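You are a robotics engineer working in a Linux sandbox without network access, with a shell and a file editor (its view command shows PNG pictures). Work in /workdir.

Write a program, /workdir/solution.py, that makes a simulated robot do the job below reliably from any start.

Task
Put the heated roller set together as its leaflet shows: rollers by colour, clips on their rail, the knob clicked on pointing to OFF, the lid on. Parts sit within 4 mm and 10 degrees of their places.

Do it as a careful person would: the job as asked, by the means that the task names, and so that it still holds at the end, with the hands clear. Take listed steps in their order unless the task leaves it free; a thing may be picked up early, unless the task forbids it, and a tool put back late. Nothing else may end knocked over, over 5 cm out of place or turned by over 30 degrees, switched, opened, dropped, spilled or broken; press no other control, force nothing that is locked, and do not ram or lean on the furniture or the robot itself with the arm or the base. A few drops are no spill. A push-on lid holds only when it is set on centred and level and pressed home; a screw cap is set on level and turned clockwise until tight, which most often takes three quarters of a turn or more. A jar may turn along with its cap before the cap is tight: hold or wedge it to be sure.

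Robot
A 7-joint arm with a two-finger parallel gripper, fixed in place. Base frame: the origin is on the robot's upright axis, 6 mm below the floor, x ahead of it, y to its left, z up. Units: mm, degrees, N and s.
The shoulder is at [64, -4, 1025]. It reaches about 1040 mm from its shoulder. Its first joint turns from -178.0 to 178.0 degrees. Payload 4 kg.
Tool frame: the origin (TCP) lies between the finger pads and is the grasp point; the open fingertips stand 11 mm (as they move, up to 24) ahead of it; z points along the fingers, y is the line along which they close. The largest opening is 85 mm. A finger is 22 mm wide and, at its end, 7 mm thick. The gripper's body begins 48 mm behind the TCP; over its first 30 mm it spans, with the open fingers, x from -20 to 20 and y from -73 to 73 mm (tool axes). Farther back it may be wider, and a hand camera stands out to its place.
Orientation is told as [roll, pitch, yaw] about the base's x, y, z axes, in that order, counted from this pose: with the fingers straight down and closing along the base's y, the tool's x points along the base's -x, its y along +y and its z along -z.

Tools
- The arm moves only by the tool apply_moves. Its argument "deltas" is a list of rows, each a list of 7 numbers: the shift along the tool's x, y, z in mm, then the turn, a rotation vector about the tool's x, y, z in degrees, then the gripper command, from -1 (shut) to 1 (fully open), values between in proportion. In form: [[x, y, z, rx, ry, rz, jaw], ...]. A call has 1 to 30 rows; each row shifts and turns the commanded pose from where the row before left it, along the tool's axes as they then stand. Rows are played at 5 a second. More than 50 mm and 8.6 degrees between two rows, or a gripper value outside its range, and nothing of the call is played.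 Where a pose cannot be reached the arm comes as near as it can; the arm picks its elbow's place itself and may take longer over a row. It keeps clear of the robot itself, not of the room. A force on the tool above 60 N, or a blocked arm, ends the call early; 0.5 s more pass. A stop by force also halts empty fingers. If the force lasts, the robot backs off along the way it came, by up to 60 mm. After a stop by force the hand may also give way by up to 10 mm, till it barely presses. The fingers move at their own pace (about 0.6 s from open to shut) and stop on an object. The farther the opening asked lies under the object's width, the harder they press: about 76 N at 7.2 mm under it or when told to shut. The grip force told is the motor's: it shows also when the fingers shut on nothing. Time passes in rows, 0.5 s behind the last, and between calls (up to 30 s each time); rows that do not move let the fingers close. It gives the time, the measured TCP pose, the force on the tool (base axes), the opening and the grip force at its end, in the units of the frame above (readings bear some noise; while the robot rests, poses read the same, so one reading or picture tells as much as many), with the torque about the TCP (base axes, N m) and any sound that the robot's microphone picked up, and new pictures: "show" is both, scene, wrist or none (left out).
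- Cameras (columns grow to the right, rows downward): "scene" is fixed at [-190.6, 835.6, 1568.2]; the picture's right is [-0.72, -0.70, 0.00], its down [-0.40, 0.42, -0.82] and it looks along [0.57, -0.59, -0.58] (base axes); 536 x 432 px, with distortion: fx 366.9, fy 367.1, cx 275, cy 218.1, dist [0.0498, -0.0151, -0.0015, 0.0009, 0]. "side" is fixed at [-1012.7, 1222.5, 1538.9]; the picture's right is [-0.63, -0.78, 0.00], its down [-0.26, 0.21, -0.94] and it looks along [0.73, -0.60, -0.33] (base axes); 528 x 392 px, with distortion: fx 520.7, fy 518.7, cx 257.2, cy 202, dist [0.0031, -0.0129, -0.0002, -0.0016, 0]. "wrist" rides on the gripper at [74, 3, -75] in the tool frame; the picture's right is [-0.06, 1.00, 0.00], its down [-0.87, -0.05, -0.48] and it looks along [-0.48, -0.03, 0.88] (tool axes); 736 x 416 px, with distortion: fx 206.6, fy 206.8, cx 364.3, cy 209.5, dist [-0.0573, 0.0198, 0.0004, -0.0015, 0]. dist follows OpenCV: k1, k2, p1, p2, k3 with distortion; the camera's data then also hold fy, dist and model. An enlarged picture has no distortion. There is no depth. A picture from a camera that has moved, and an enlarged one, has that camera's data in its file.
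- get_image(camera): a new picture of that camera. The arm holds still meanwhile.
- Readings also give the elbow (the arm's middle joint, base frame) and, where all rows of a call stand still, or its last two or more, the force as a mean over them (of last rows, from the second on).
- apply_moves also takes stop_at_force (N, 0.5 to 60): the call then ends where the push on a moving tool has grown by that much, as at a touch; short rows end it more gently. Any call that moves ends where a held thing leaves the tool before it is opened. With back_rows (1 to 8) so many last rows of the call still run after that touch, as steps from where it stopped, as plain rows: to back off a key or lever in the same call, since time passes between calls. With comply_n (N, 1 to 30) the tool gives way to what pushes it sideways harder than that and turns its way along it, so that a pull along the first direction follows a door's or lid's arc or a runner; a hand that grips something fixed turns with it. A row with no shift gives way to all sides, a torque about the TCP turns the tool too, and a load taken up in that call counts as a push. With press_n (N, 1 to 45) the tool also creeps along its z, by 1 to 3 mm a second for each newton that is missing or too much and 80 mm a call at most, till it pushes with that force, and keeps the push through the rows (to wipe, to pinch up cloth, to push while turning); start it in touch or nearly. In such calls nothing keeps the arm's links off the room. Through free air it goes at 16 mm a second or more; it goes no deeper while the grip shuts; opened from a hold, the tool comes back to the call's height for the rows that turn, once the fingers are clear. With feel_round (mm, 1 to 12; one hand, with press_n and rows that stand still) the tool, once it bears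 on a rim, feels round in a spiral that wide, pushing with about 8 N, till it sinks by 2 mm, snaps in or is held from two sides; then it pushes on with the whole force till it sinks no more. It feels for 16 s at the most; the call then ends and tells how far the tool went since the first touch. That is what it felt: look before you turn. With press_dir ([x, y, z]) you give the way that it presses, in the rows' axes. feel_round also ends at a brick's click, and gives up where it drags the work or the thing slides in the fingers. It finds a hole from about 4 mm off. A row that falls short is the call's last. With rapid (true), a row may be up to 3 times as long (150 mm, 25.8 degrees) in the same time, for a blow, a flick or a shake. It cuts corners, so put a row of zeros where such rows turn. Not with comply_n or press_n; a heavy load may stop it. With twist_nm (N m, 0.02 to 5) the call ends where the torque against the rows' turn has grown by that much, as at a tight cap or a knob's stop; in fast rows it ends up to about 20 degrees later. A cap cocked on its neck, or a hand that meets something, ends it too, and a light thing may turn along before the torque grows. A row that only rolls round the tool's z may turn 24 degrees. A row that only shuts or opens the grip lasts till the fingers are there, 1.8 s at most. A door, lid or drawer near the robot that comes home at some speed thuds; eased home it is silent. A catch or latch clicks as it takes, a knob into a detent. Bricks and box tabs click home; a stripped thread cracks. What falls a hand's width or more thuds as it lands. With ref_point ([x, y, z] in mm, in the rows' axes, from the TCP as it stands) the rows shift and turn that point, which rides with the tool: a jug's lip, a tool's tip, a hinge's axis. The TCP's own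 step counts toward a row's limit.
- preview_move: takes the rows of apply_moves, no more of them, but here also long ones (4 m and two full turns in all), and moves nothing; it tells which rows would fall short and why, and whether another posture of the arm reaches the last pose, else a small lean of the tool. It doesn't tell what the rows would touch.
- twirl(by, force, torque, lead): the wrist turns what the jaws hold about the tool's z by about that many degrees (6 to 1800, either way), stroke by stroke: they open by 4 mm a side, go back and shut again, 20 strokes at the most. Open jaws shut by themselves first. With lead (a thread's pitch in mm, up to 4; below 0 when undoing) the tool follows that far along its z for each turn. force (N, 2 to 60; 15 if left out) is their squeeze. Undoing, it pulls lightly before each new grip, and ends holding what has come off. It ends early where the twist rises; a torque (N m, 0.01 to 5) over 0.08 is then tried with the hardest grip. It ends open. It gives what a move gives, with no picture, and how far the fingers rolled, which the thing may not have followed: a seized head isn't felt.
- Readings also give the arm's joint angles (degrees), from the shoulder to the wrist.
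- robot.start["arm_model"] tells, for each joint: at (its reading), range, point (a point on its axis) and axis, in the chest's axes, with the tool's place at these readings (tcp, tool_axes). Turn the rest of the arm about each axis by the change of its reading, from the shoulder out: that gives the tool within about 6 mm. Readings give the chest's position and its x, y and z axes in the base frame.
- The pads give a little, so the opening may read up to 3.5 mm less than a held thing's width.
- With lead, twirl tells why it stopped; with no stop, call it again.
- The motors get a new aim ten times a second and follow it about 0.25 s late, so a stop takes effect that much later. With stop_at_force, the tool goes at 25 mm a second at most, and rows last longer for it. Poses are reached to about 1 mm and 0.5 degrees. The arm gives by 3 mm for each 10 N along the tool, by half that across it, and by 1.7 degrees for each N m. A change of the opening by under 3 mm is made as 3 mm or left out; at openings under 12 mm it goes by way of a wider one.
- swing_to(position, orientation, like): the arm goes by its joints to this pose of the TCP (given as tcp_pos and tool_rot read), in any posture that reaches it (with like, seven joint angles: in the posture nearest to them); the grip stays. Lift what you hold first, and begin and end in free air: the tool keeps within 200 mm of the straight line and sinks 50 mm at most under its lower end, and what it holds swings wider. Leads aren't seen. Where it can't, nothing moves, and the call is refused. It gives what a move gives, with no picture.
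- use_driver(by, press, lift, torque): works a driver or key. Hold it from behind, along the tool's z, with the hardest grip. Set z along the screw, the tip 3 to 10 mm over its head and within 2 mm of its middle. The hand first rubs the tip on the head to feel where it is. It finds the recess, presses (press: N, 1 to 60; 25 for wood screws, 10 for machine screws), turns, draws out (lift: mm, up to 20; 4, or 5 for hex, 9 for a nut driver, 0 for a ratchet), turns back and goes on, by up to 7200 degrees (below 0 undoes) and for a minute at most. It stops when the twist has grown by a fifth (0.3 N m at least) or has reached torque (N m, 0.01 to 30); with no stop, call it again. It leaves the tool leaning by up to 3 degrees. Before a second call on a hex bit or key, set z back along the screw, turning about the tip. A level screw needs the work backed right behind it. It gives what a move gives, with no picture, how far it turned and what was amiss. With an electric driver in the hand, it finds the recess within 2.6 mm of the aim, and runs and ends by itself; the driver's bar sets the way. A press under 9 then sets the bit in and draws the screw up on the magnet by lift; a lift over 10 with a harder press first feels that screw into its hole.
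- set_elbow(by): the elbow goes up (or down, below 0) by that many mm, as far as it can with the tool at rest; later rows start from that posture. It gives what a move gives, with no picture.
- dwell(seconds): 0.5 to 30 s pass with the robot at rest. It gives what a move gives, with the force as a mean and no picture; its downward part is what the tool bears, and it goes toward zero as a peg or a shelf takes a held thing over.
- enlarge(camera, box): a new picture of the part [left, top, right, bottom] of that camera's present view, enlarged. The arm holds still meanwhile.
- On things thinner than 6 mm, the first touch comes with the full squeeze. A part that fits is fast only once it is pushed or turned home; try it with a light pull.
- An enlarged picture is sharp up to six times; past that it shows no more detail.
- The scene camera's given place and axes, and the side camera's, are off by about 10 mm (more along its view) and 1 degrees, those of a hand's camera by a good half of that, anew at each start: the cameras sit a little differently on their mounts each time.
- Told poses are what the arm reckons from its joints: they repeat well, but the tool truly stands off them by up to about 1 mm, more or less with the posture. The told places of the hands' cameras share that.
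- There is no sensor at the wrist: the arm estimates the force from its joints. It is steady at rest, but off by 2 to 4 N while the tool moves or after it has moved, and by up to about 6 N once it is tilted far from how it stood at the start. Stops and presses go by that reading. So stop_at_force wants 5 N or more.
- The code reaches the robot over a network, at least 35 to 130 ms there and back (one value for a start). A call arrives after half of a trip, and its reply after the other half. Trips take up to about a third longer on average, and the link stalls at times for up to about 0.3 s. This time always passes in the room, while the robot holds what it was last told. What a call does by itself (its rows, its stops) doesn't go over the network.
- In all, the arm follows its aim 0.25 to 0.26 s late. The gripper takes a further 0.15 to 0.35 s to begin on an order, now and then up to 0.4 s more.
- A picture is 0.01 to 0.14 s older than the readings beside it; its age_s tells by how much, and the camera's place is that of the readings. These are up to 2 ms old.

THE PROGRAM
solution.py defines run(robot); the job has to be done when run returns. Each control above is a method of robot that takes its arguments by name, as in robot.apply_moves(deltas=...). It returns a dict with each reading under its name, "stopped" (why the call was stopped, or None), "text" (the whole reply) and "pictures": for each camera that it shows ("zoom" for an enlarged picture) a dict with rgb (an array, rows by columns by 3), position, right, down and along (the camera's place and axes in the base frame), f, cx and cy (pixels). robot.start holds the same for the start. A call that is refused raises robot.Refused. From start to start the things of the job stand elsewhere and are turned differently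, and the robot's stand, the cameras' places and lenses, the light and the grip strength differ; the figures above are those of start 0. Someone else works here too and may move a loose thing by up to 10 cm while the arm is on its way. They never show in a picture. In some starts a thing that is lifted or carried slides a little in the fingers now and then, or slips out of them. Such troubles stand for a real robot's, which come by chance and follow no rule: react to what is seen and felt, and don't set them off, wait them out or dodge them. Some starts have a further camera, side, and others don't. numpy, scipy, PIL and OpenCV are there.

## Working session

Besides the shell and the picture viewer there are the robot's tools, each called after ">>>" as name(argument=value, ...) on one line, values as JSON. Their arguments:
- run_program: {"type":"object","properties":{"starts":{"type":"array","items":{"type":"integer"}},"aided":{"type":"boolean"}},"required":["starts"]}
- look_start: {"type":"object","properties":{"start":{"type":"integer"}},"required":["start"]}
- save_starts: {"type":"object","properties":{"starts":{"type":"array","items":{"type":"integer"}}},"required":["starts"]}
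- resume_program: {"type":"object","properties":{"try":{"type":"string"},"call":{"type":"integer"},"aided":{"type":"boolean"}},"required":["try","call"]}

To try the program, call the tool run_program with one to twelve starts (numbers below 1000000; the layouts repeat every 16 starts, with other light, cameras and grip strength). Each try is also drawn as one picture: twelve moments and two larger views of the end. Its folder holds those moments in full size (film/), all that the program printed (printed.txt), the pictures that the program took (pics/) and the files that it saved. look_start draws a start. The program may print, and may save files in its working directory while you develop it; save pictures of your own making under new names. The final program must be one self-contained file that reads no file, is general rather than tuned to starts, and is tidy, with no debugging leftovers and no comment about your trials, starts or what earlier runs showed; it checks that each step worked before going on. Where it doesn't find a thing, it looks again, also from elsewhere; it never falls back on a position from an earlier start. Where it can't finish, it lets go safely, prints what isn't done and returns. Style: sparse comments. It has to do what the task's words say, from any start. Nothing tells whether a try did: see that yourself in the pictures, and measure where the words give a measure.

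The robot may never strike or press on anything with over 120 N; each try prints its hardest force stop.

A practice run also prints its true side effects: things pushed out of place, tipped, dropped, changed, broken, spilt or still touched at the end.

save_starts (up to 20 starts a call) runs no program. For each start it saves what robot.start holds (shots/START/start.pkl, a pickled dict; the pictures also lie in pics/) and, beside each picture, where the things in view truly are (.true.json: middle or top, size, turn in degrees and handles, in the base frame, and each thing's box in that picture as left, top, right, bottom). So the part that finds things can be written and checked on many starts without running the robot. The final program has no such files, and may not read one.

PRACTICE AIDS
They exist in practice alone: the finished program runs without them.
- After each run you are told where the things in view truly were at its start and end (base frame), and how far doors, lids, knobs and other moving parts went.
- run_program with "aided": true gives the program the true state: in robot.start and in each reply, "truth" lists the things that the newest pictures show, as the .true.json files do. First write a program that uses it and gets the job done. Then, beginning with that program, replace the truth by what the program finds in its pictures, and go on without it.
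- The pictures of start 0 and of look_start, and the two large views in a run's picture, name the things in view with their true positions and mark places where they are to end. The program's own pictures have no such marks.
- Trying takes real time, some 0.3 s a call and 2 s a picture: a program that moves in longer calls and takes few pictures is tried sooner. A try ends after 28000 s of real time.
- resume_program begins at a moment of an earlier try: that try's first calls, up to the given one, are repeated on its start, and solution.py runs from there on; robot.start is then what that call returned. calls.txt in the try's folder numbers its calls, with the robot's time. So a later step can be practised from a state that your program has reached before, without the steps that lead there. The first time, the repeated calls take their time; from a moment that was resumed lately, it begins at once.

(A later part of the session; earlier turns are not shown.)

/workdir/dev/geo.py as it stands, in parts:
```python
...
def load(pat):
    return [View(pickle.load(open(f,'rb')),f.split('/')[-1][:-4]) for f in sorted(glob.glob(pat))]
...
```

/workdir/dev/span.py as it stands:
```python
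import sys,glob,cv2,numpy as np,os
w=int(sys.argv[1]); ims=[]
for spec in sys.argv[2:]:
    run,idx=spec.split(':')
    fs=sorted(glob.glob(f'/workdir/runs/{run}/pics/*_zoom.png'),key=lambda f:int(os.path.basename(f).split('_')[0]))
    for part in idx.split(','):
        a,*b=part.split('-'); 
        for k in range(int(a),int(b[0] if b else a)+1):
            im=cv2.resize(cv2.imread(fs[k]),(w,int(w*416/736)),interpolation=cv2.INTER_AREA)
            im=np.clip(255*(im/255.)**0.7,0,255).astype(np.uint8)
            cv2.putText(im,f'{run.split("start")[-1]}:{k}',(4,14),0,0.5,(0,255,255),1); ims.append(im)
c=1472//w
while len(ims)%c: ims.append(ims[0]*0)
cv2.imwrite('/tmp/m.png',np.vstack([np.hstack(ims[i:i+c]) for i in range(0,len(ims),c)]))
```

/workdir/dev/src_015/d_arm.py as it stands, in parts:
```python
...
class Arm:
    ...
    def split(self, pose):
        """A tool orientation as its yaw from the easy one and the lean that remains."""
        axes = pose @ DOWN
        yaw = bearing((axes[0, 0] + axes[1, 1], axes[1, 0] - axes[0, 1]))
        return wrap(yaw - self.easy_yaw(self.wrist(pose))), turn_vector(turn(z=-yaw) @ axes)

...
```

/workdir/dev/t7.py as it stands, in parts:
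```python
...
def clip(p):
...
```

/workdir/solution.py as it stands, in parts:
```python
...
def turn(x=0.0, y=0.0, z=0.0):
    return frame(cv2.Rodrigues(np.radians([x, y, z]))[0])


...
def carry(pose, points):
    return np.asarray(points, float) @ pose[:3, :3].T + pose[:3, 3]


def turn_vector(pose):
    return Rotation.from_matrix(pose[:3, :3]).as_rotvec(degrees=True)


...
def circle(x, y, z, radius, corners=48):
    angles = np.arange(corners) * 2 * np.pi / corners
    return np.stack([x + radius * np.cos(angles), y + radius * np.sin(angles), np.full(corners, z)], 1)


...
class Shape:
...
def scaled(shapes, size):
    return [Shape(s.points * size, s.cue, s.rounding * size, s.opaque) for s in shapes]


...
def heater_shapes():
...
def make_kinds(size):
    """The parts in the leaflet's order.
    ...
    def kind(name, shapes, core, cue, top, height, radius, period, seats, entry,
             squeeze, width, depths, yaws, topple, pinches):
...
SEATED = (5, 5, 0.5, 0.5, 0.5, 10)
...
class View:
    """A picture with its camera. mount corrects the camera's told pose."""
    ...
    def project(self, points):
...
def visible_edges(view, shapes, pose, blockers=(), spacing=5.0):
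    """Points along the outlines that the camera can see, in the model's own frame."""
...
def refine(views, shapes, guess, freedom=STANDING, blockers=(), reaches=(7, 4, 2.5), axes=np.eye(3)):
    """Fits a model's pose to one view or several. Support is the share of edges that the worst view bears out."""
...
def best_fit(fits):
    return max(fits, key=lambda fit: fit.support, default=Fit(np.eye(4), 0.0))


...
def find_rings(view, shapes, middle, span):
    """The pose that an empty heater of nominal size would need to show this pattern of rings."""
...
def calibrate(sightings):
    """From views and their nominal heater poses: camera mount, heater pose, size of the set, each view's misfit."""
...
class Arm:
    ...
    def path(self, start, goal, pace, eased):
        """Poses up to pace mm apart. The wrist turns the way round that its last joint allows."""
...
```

View /tmp/m.png

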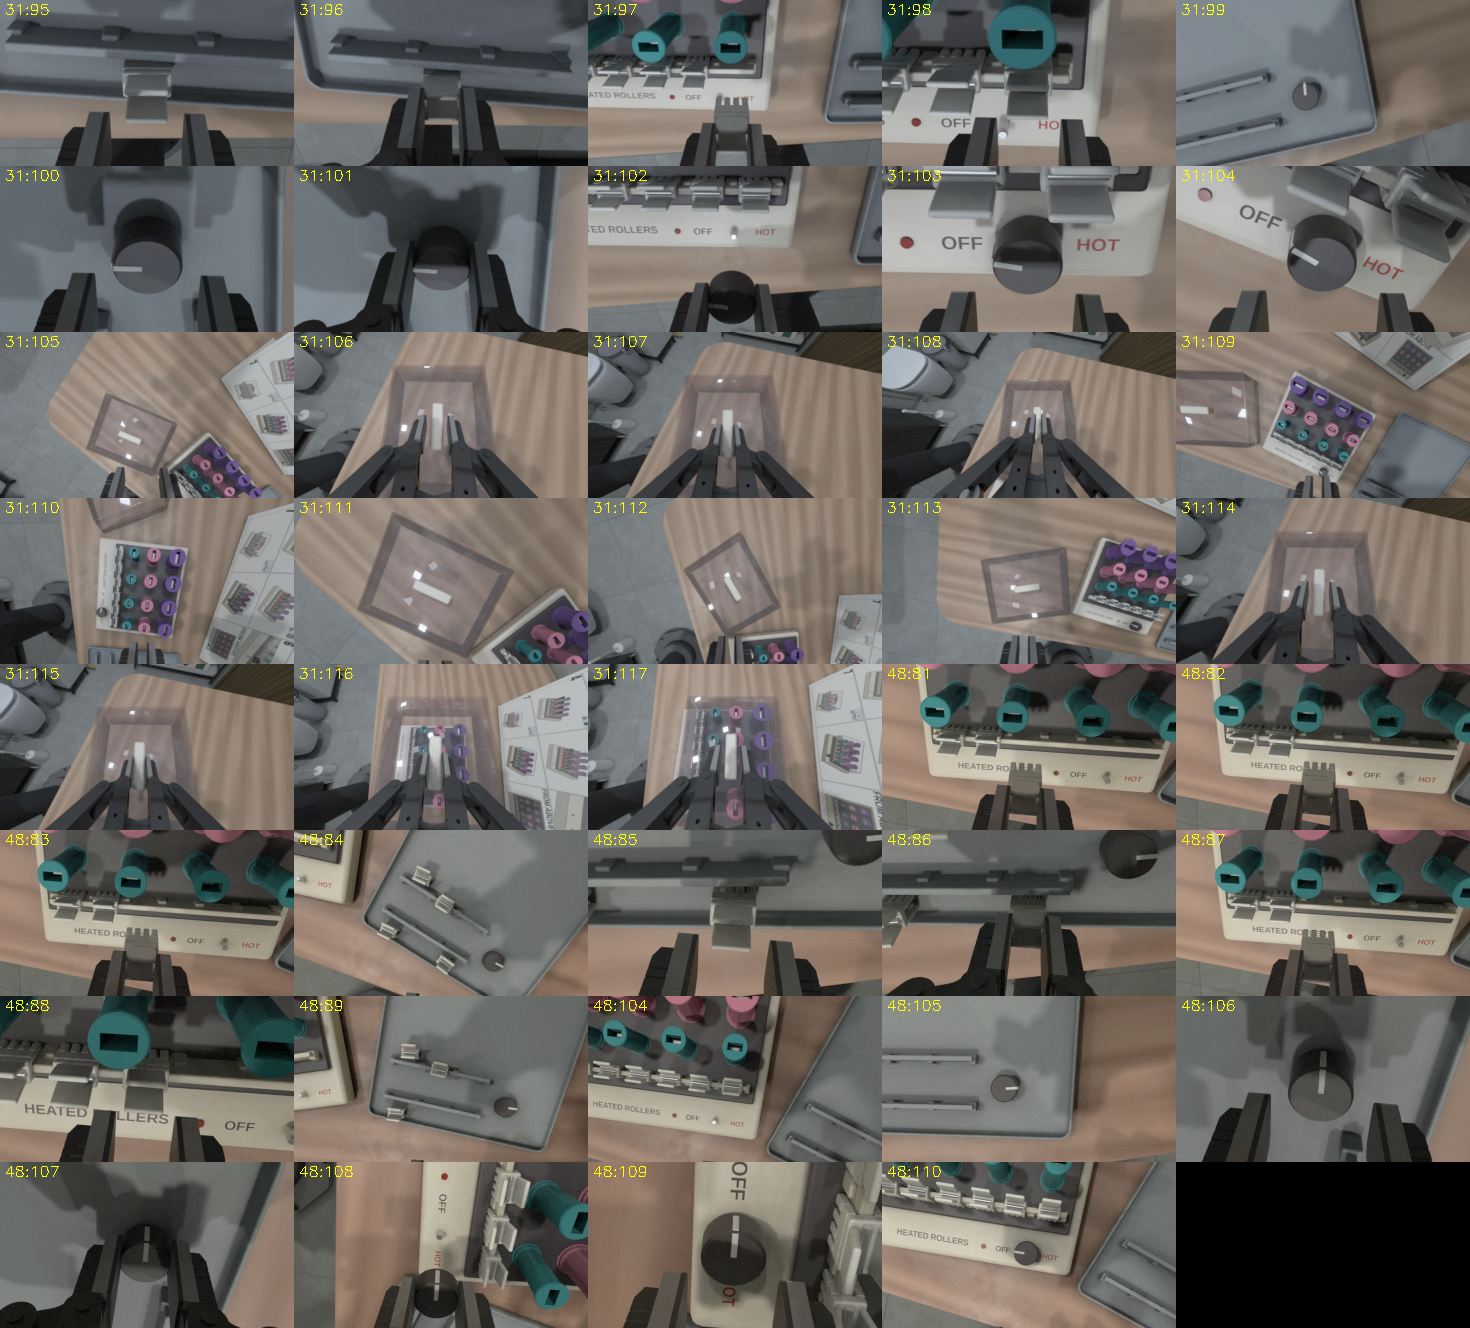

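```bash
cd /workdir && python3 dev/span.py 294 028_start33:19-59 028_start54:55-57,100-116 && cp /tmp/m.png /tmp/m1.png && python3 dev/span.py 245 028_start39:13-63,87-108,164-170 && cp /tmp/m.png /tmp/m2.png
```

```text
(no output)
```

View /tmp/m1.png

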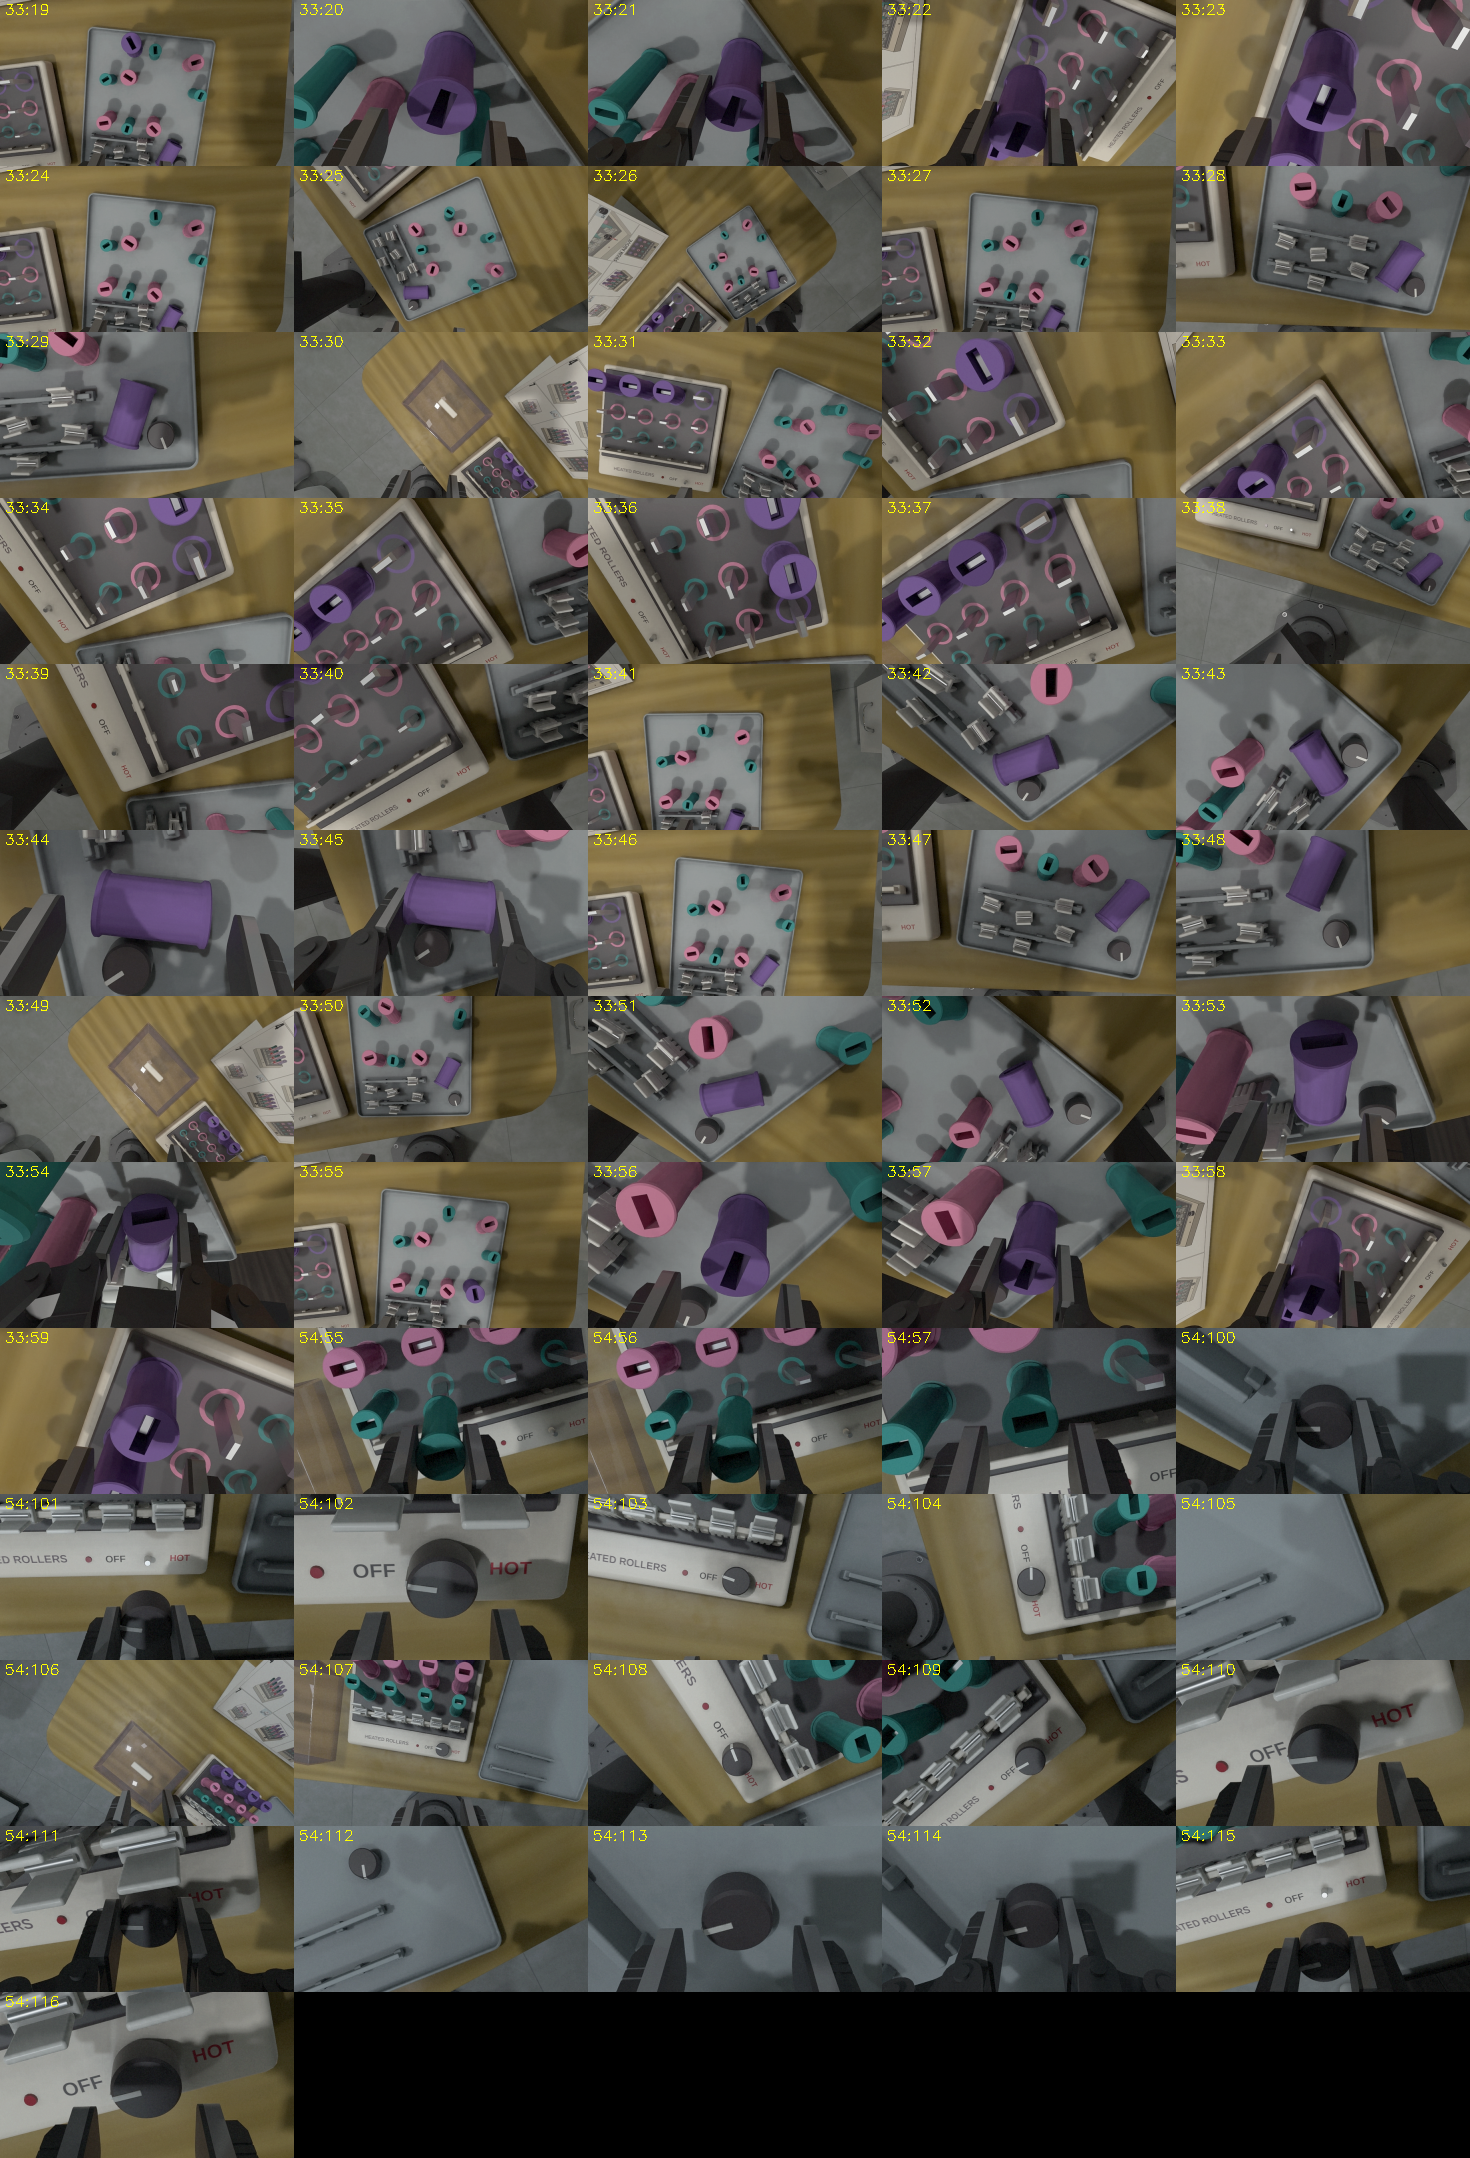

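View /tmp/m2.png

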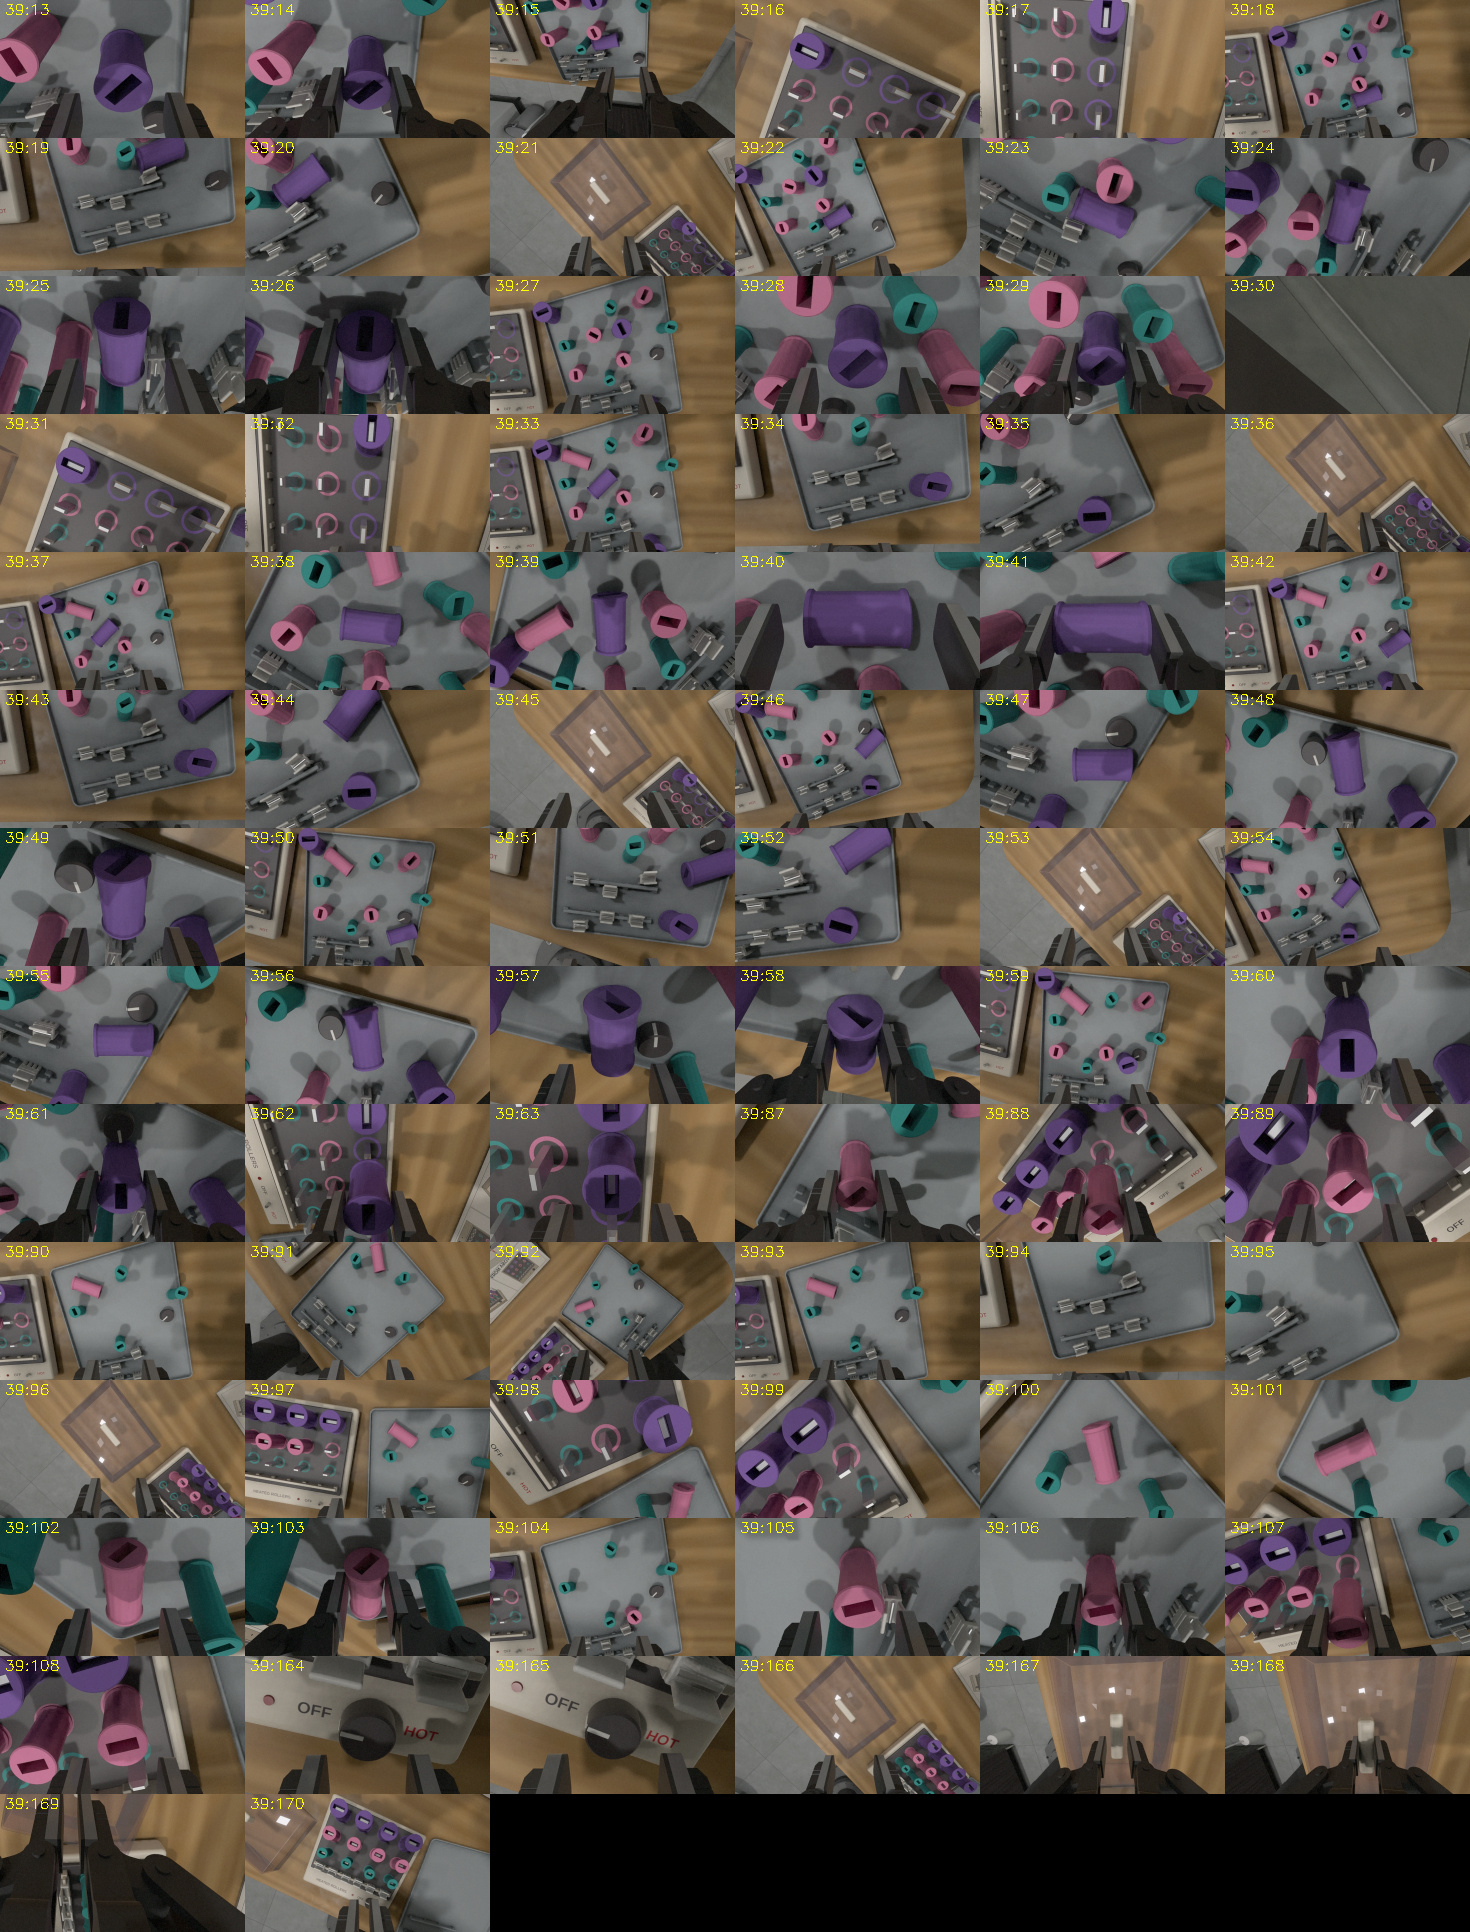

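```bash
cd /workdir && python3 dev/span.py 368 028_start33:0-14 && cat dev/offline.py | head -70; grep -n "" runs/028_start33/calls.txt | sed -n 1,40p | awk '{printf "%s %s %s; ", $1,$2,$4}'
```

```text
exec(open('/workdir/dev/lib.py').read())
def note(*a):
    print(' '.join(fmt(v) if isinstance(v,np.ndarray) and v.shape==(4,4) else f'{v:.2f}' if isinstance(v,(float,np.floating)) else str(v) for v in a))
def job_of(run):
    class R: pass
    start,log=pickle.load(open(run+'/log.pkl','rb'))
    start['pictures']['wrist']['rgb']=np.zeros((416,736,3))
    r=R(); r.start=start; job=Job(r)
    job.arm.mount,job.heater,job.size=pickle.load(open(run+'/cal.pkl','rb'))
    s=job.size; job.kinds=make_kinds(s); job.heater_model,job.tray_model=scaled(heater_shapes(),s),scaled(tray_shapes(),s)
    job.body=scaled([Shape(cuboid(0, -27, 126, 117, TABLE_Z, PANEL_Z)),Shape(cuboid(0, DECK_Y, 113.3, 88.6, PANEL_Z, 0))], s)
    fits=pickle.load(open(run+'/fits.pkl','rb'))
    job.tray=[f for f in fits if f[1]=='find_in_tray'][0][4]
    return job,[l for l in log if isinstance(l[2],dict)]

def at_state(run,call):
    run='/workdir/runs/'+run.replace('_','_start'); job,log=job_of(run)
    s=[s for s in pickle.load(open(run+'/states.pkl','rb')) if s['call']==call][0]
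    job.heater,job.tray,job.loose=s['heater'],s['tray'],s['loose']
    K={k.name:k for k in job.kinds}; job.placed=[(K[n],p) for n,p in s['placed']]
    calls=[i+1 for i,l in enumerate(log[:call]) if l[0]=='enlarge'][-2:]
    views=[view_at(run,c) for c in calls]
    for v in views: v.clear&=~v.covered(job.parts() if s['kind']!='lid' else [],2)
    job.arm.reading=views[-1].reading
    return job,K[s['kind']],s['place'],views
1:1 2.2 apply_moves; 2:2 11.1 swing_to; 3:3 12.9 apply_moves; 4:4 13.1 enlarge; 5:5 17.7 apply_moves; 6:6 17.9 enlarge; 7:7 22.5 apply_moves; 8:8 22.6 enlarge; 9:9 29.8 apply_moves; 10:10 29.9 enlarge; 11:11 33.9 apply_moves; 12:12 34.0 enlarge; 13:13 37.8 apply_moves; 14:14 37.9 enlarge; 15:15 42.5 apply_moves; 16:16 42.7 enlarge; 17:17 54.5 apply_moves; 18:18 54.6 enlarge; 19:19 59.6 apply_moves; 20:20 59.7 enlarge; 21:21 61.3 apply_moves; 22:22 64.5 apply_moves; 23:23 64.6 enlarge; 24:24 71.6 apply_moves; 25:25 71.8 enlarge; 26:26 73.7 apply_moves; 27:27 75.5 apply_moves; 28:28 75.7 enlarge; 29:29 77.1 apply_moves; 30:30 83.8 apply_moves; 31:31 86.0 apply_moves; 32:32 86.2 enlarge; 33:33 88.5 apply_moves; 34:34 90.3 apply_moves; 35:35 92.8 apply_moves; 36:36 94.2 apply_moves; 37:37 96.0 apply_moves; 38:38 96.2 enlarge; 39:39 100.8 apply_moves; 40:40 101.0 enlarge; 
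```

View /tmp/m.png

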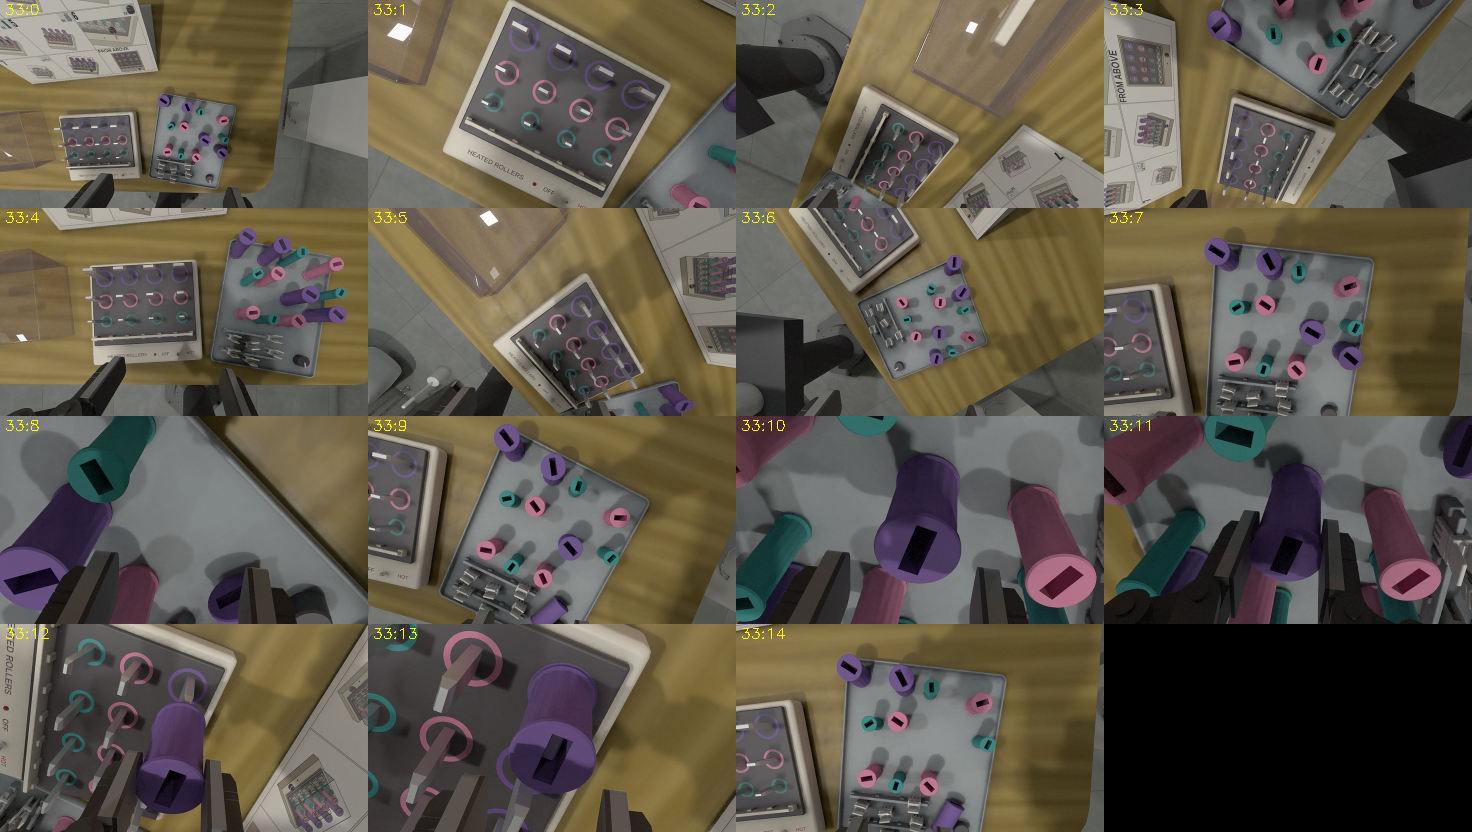

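```bash
cd /workdir && cat > dev/verify.py <<'E'
import sys,glob,os,json,cv2,numpy as np
sys.path.insert(0,'/workdir')
from solution import *
from multiprocessing import Pool
def pic(f):
    d=json.load(open(f[:-4]+'.json')); d['rgb']=cv2.imread(f)[...,::-1]; return d
def one(run):
    fs=sorted(glob.glob(run+'/pics/*_zoom.png'),key=lambda f:int(os.path.basename(f).split('_')[0]))
    H=heater_shapes(); sight=[]
    v=View(pic(fs[0])); d=v.pose[:3,2]; place=v.eye+d*(v.eye[2]-735)/-d[2]
    f=find_rings(v,H,place,480); sight.append((v,f.pose))
    for k in range(1,6):
        mount,heater,size,mis=calibrate(sight)
        v=View(pic(fs[k]),mount); f=find_rings(v,H,heater[:3,3],260)
        if f.support>0.6: sight.append((v,f.pose))
    mount,heater,size,mis=calibrate(sight)
    K=make_kinds(size); clip,knob,lid=K[3:]; HM=scaled(H,size)
    L=[l.split() for l in open(run+'/calls.txt')]; n=[];c=0
    for l in L:
        if l[3]=='enlarge': n.append(c);c=0
        else:c+=1
    kk=max(i for i in range(len(n)-1) if n[i]>=5)
    def err(view,kind,seat,others):
        fit=best_fit([refine(view,kind.shapes,heater@seat@turn(z=a),(5,5,1.5,2,2,10),others,(10,6,4,2.5)) for a in (0,-8,8)])
        e=inv(heater@seat)@fit.pose
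        return norm(e[:3,3]),norm(turn_vector(e)),fit.support,turn_vector(e)[2]
    rollers=[(k.shapes,heater@s) for k in K[:3] for s in k.seats]; clips=[(clip.shapes,heater@s) for s in clip.seats]
    out=run.split('start')[-1]+f' size {size:.3f}'
    out+=' knob before press %.1fmm %.1fdeg (%.2f) yaw %.1f'%err(View(pic(fs[kk-1]),mount),knob,knob.seats[0],clips)
    out+=' after %.1fmm %.1fdeg (%.2f) yaw %.1f'%err(View(pic(fs[kk]),mount),knob,knob.seats[0],clips)
    out+=' | lid %.1fmm %.1fdeg (%.2f)'%err(View(pic(fs[-1]),mount),lid,lid.seats[0],[])[:3]
    res=[]
    for j,s in enumerate(clip.seats):
        cand=[]
        for i in range(kk-1):
            if n[i]==5:
                d=json.load(open(fs[i][:-4]+'.json'))
                if norm(np.array(d['position'])-(heater@s)[:3,3])<230:
                    v=View(pic(fs[i]),mount); p=v.project(carry(heater@s,(0,0,20)))
                    cand.append((norm(p-v.size/2),i))
        i=min(cand)[1]; res.append(err(View(pic(fs[i]),mount),clip,s,[(HM,heater),*rollers,*clips[:j]]))
    res=np.array(res); out+=' | clips worst %.1fmm %.1fdeg (least %.2f)'%(res[:,0].max(),res[:,1].max(),res[:,2].min())
    return out
runs=sorted([r for a in sys.argv[1:] for r in glob.glob(f'/workdir/runs/{a}*')],key=lambda r:int(r.split('start')[-1]))
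with Pool(4) as p:
    for o in p.imap(one,runs): print(o,flush=True)
E
OMP_NUM_THREADS=1 OPENBLAS_NUM_THREADS=1 timeout 560 python3 dev/verify.py 027 028
python3 - <<'E'
import json,glob,os,numpy as np
run='/workdir/runs/028_start33'
fs=sorted(glob.glob(run+'/pics/*_zoom.json'),key=lambda f:int(os.path.basename(f).split('_')[0]))
for k in (7,8,10,11,15,16): print(k,json.load(open(fs[k]))['position'],json.load(open(fs[k]))['along'])
E
```

```text
30 size 0.903 knob before press 2.9mm 1.0deg (0.80) yaw 0.4 after 2.1mm 0.9deg (0.79) yaw 0.5 | lid 4.5mm 2.1deg (0.57) | clips worst 1.4mm 2.0deg (least 0.49)
31 size 0.951 knob before press 1.4mm 6.0deg (0.58) yaw -6.0 after 1.6mm 6.7deg (0.83) yaw -6.6 | lid 1.2mm 0.4deg (0.45) | clips worst 1.6mm 2.7deg (least 0.51)
33 size 0.915 knob before press 2.3mm 1.0deg (0.74) yaw -0.9 after 1.4mm 1.8deg (0.76) yaw -1.6 | lid 1.5mm 0.5deg (0.62) | clips worst 1.5mm 2.3deg (least 0.57)
36 size 0.983 knob before press 1.0mm 2.5deg (0.83) yaw -2.5 after 1.5mm 0.9deg (0.73) yaw -0.3 | lid 3.5mm 2.8deg (0.50) | clips worst 1.0mm 0.9deg (least 0.63)
37 size 0.918 knob before press 1.9mm 1.4deg (0.89) yaw -0.6 after 1.3mm 1.7deg (0.77) yaw 1.5 | lid 0.9mm 0.2deg (0.48) | clips worst 1.6mm 1.4deg (least 0.62)
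39 size 0.921 knob before press 2.1mm 1.8deg (0.74) yaw -1.2 after 0.9mm 0.9deg (0.79) yaw 0.5 | lid 0.8mm 0.5deg (0.50) | clips worst 1.5mm 2.1deg (least 0.55)
40 size 0.972 knob before press 3.1mm 0.7deg (0.64) yaw 0.6 after 1.8mm 2.8deg (0.84) yaw -2.6 | lid 0.9mm 0.3deg (0.58) | clips worst 0.7mm 0.7deg (least 0.56)
41 size 0.995 knob before press 2.7mm 2.9deg (0.69) yaw 2.8 after 1.8mm 2.3deg (0.86) yaw 2.3 | lid 0.8mm 0.5deg (0.49) | clips worst 1.1mm 0.8deg (least 0.66)
42 size 0.893 knob before press 2.6mm 0.7deg (0.76) yaw 0.2 after 1.5mm 1.9deg (0.82) yaw 1.9 | lid 1.4mm 0.6deg (0.51) | clips worst 0.8mm 0.8deg (least 0.51)
43 size 0.925 knob before press 2.3mm 3.4deg (0.72) yaw -3.2 after 1.7mm 2.2deg (0.83) yaw -2.1 | lid 1.7mm 0.4deg (0.61) | clips worst 1.0mm 1.4deg (least 0.52)
48 size 0.857 knob before press 1.0mm 0.7deg (0.94) yaw 0.7 after 1.5mm 1.2deg (0.79) yaw 0.7 | lid 1.2mm 0.6deg (0.45) | clips worst 1.3mm 0.9deg (least 0.49)
54 size 1.003 knob before press 3.0mm 2.3deg (0.65) yaw 2.2 after 1.8mm 1.2deg (0.77) yaw -0.4 | lid 1.4mm 0.3deg (0.51) | clips worst 1.4mm 2.0deg (least 0.67)
7 [538.0, 269.3, 1038.6] [-0.1441, -0.0826, -0.9861]
8 [613.0, 133.5, 847.9] [-0.3957, 0.1274, -0.9095]
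10 [562.7, 148.3, 848.1] [-0.1579, 0.3865, -0.9087]
11 [561.7, 148.0, 817.8] [-0.1546, 0.3876, -0.9088]
15 [520.7, 465.8, 847.7] [0.1357, -0.3946, -0.9088]
16 [520.9, 464.7, 818.7] [0.1406, -0.3891, -0.9104]
```

```bash
cd /workdir && cat > dev/lidcheck.py <<'E'
import sys,glob,os,json,cv2,numpy as np,pickle
sys.path.insert(0,'/workdir')
from solution import *
np.set_printoptions(precision=1,suppress=True)
def pic(f):
    d=json.load(open(f[:-4]+'.json')); d['rgb']=cv2.imread(f)[...,::-1]; return d
def cal(run):
    fs=sorted(glob.glob(run+'/pics/*_zoom.png'),key=lambda f:int(os.path.basename(f).split('_')[0]))
    c='/tmp/cal_'+os.path.basename(run)+'.pkl'
    if not os.path.exists(c):
        H=heater_shapes(); sight=[]
        v=View(pic(fs[0])); d=v.pose[:3,2]; place=v.eye+d*(v.eye[2]-735)/-d[2]
        f=find_rings(v,H,place,480); sight.append((v,f.pose))
        for k in range(1,6):
            mount,heater,size,mis=calibrate(sight)
            v=View(pic(fs[k]),mount); f=find_rings(v,H,heater[:3,3],260)
            if f.support>0.6: sight.append((v,f.pose))
        pickle.dump(calibrate(sight)[:3],open(c,'wb'))
    return (fs,*pickle.load(open(c,'rb')))
if __name__=='__main__':
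  ims=[]
  for name in sys.argv[1:]:
    fs,mount,heater,size=cal('/workdir/runs/'+name)
    lid=make_kinds(size)[-1]; seat=heater@lid.seats[0]; v=View(pic(fs[-1]),mount)
    im=cv2.resize(np.clip(255*(cv2.imread(fs[-1])/255.)**0.6,0,255).astype(np.uint8),None,fx=3,fy=3,interpolation=cv2.INTER_CUBIC)
    for lab,fr,re,a in (('seated',SEATED,(10,6,4,2.5),0),('seated-tight',SEATED,(3,2.5),0),('loose-tight',(5,5,3,3,3,10),(3,2.5,2.5),0),('loose',(5,5,1.5,2,2,10),(10,6,4,2.5),0),('loose',(5,5,1.5,2,2,10),(10,6,4,2.5),-8),('loose',(5,5,1.5,2,2,10),(10,6,4,2.5),8)):
        f=refine(v,lid.shapes,seat@turn(z=a),fr,(),re); e=inv(seat)@f.pose
        print(name,lab,a,e[:3,3],turn_vector(e),round(f.support,2))
    for p in v.project(carry(seat,visible_edges(v,lid.shapes,seat,(),8.0).points)):
        cv2.circle(im,tuple(np.rint(3*p+1).astype(int)),1,(0,255,0),-1)
    p=v.project(carry(seat,lid.shapes[0].points)); m=(3*(p.min(0)+p.max(0))/2).astype(int)
    x=np.clip(m[0]-450,0,3*736-900); y=np.clip(m[1]-520,0,3*416-1040)
    ims.append(im[y:y+1040,x:x+900])
  cv2.imwrite('/tmp/m.png',np.hstack(ims))
E
python3 dev/lidcheck.py 027_start30 028_start36; tail -8 runs/027_start30/calls.txt; tail -8 runs/028_start36/calls.txt; tail -8 runs/028_start40/calls.txt
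```

```text
027_start30 seated 0 [-0.8  1.   0.1] [-0.1  0.  -0.2] 0.52
027_start30 seated-tight 0 [-0.7  1.   0.2] [ 0.3 -0.  -0.2] 0.52
027_start30 loose-tight 0 [-0.7  1.1  0.3] [ 0.5 -0.  -0.2] 0.51
027_start30 loose 0 [-1.1  3.5 -2.6] [ 2.1 -0.2 -0.5] 0.57
027_start30 loose -8 [-0.7  1.4 -0.5] [-0.   0.6 -6.2] 0.27
027_start30 loose 8 [-0.7  0.5  0.3] [-0.   0.3  7.1] 0.25
028_start36 seated 0 [0.7 0.4 0.1] [ 0.2 -0.   0. ] 0.38
028_start36 seated-tight 0 [0.7 0.4 0.1] [ 0.2 -0.   0. ] 0.38
028_start36 loose-tight 0 [ 0.8  1.  -0.3] [ 0.7 -0.5 -0.2] 0.38
028_start36 loose 0 [ 0.7  2.7 -2. ] [ 1.8 -2.1 -0.7] 0.5
028_start36 loose -8 [-0.8 -0.1  1.3] [-0.5  0.3 -4.9] 0.27
028_start36 loose 8 [0.7 2.1 0.4] [-0.5 -0.4  7.9] 0.26
339 573.8 s enlarge
340 576.4 s apply_moves
341 578.1 s apply_moves
342 578.9 s apply_moves
343 580.2 s apply_moves
344 582.0 s apply_moves
345 582.1 s enlarge
346 583.5 s apply_moves
349 587.6 s enlarge
350 590.4 s apply_moves
351 592.1 s apply_moves
352 593.1 s apply_moves
353 595.1 s apply_moves
354 597.0 s apply_moves
355 597.1 s enlarge
356 598.5 s apply_moves
340 591.4 s enlarge
341 594.2 s apply_moves
342 596.0 s apply_moves
343 597.0 s apply_moves
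344 598.6 s apply_moves
345 600.4 s apply_moves
346 600.5 s enlarge
347 602.0 s apply_moves
```

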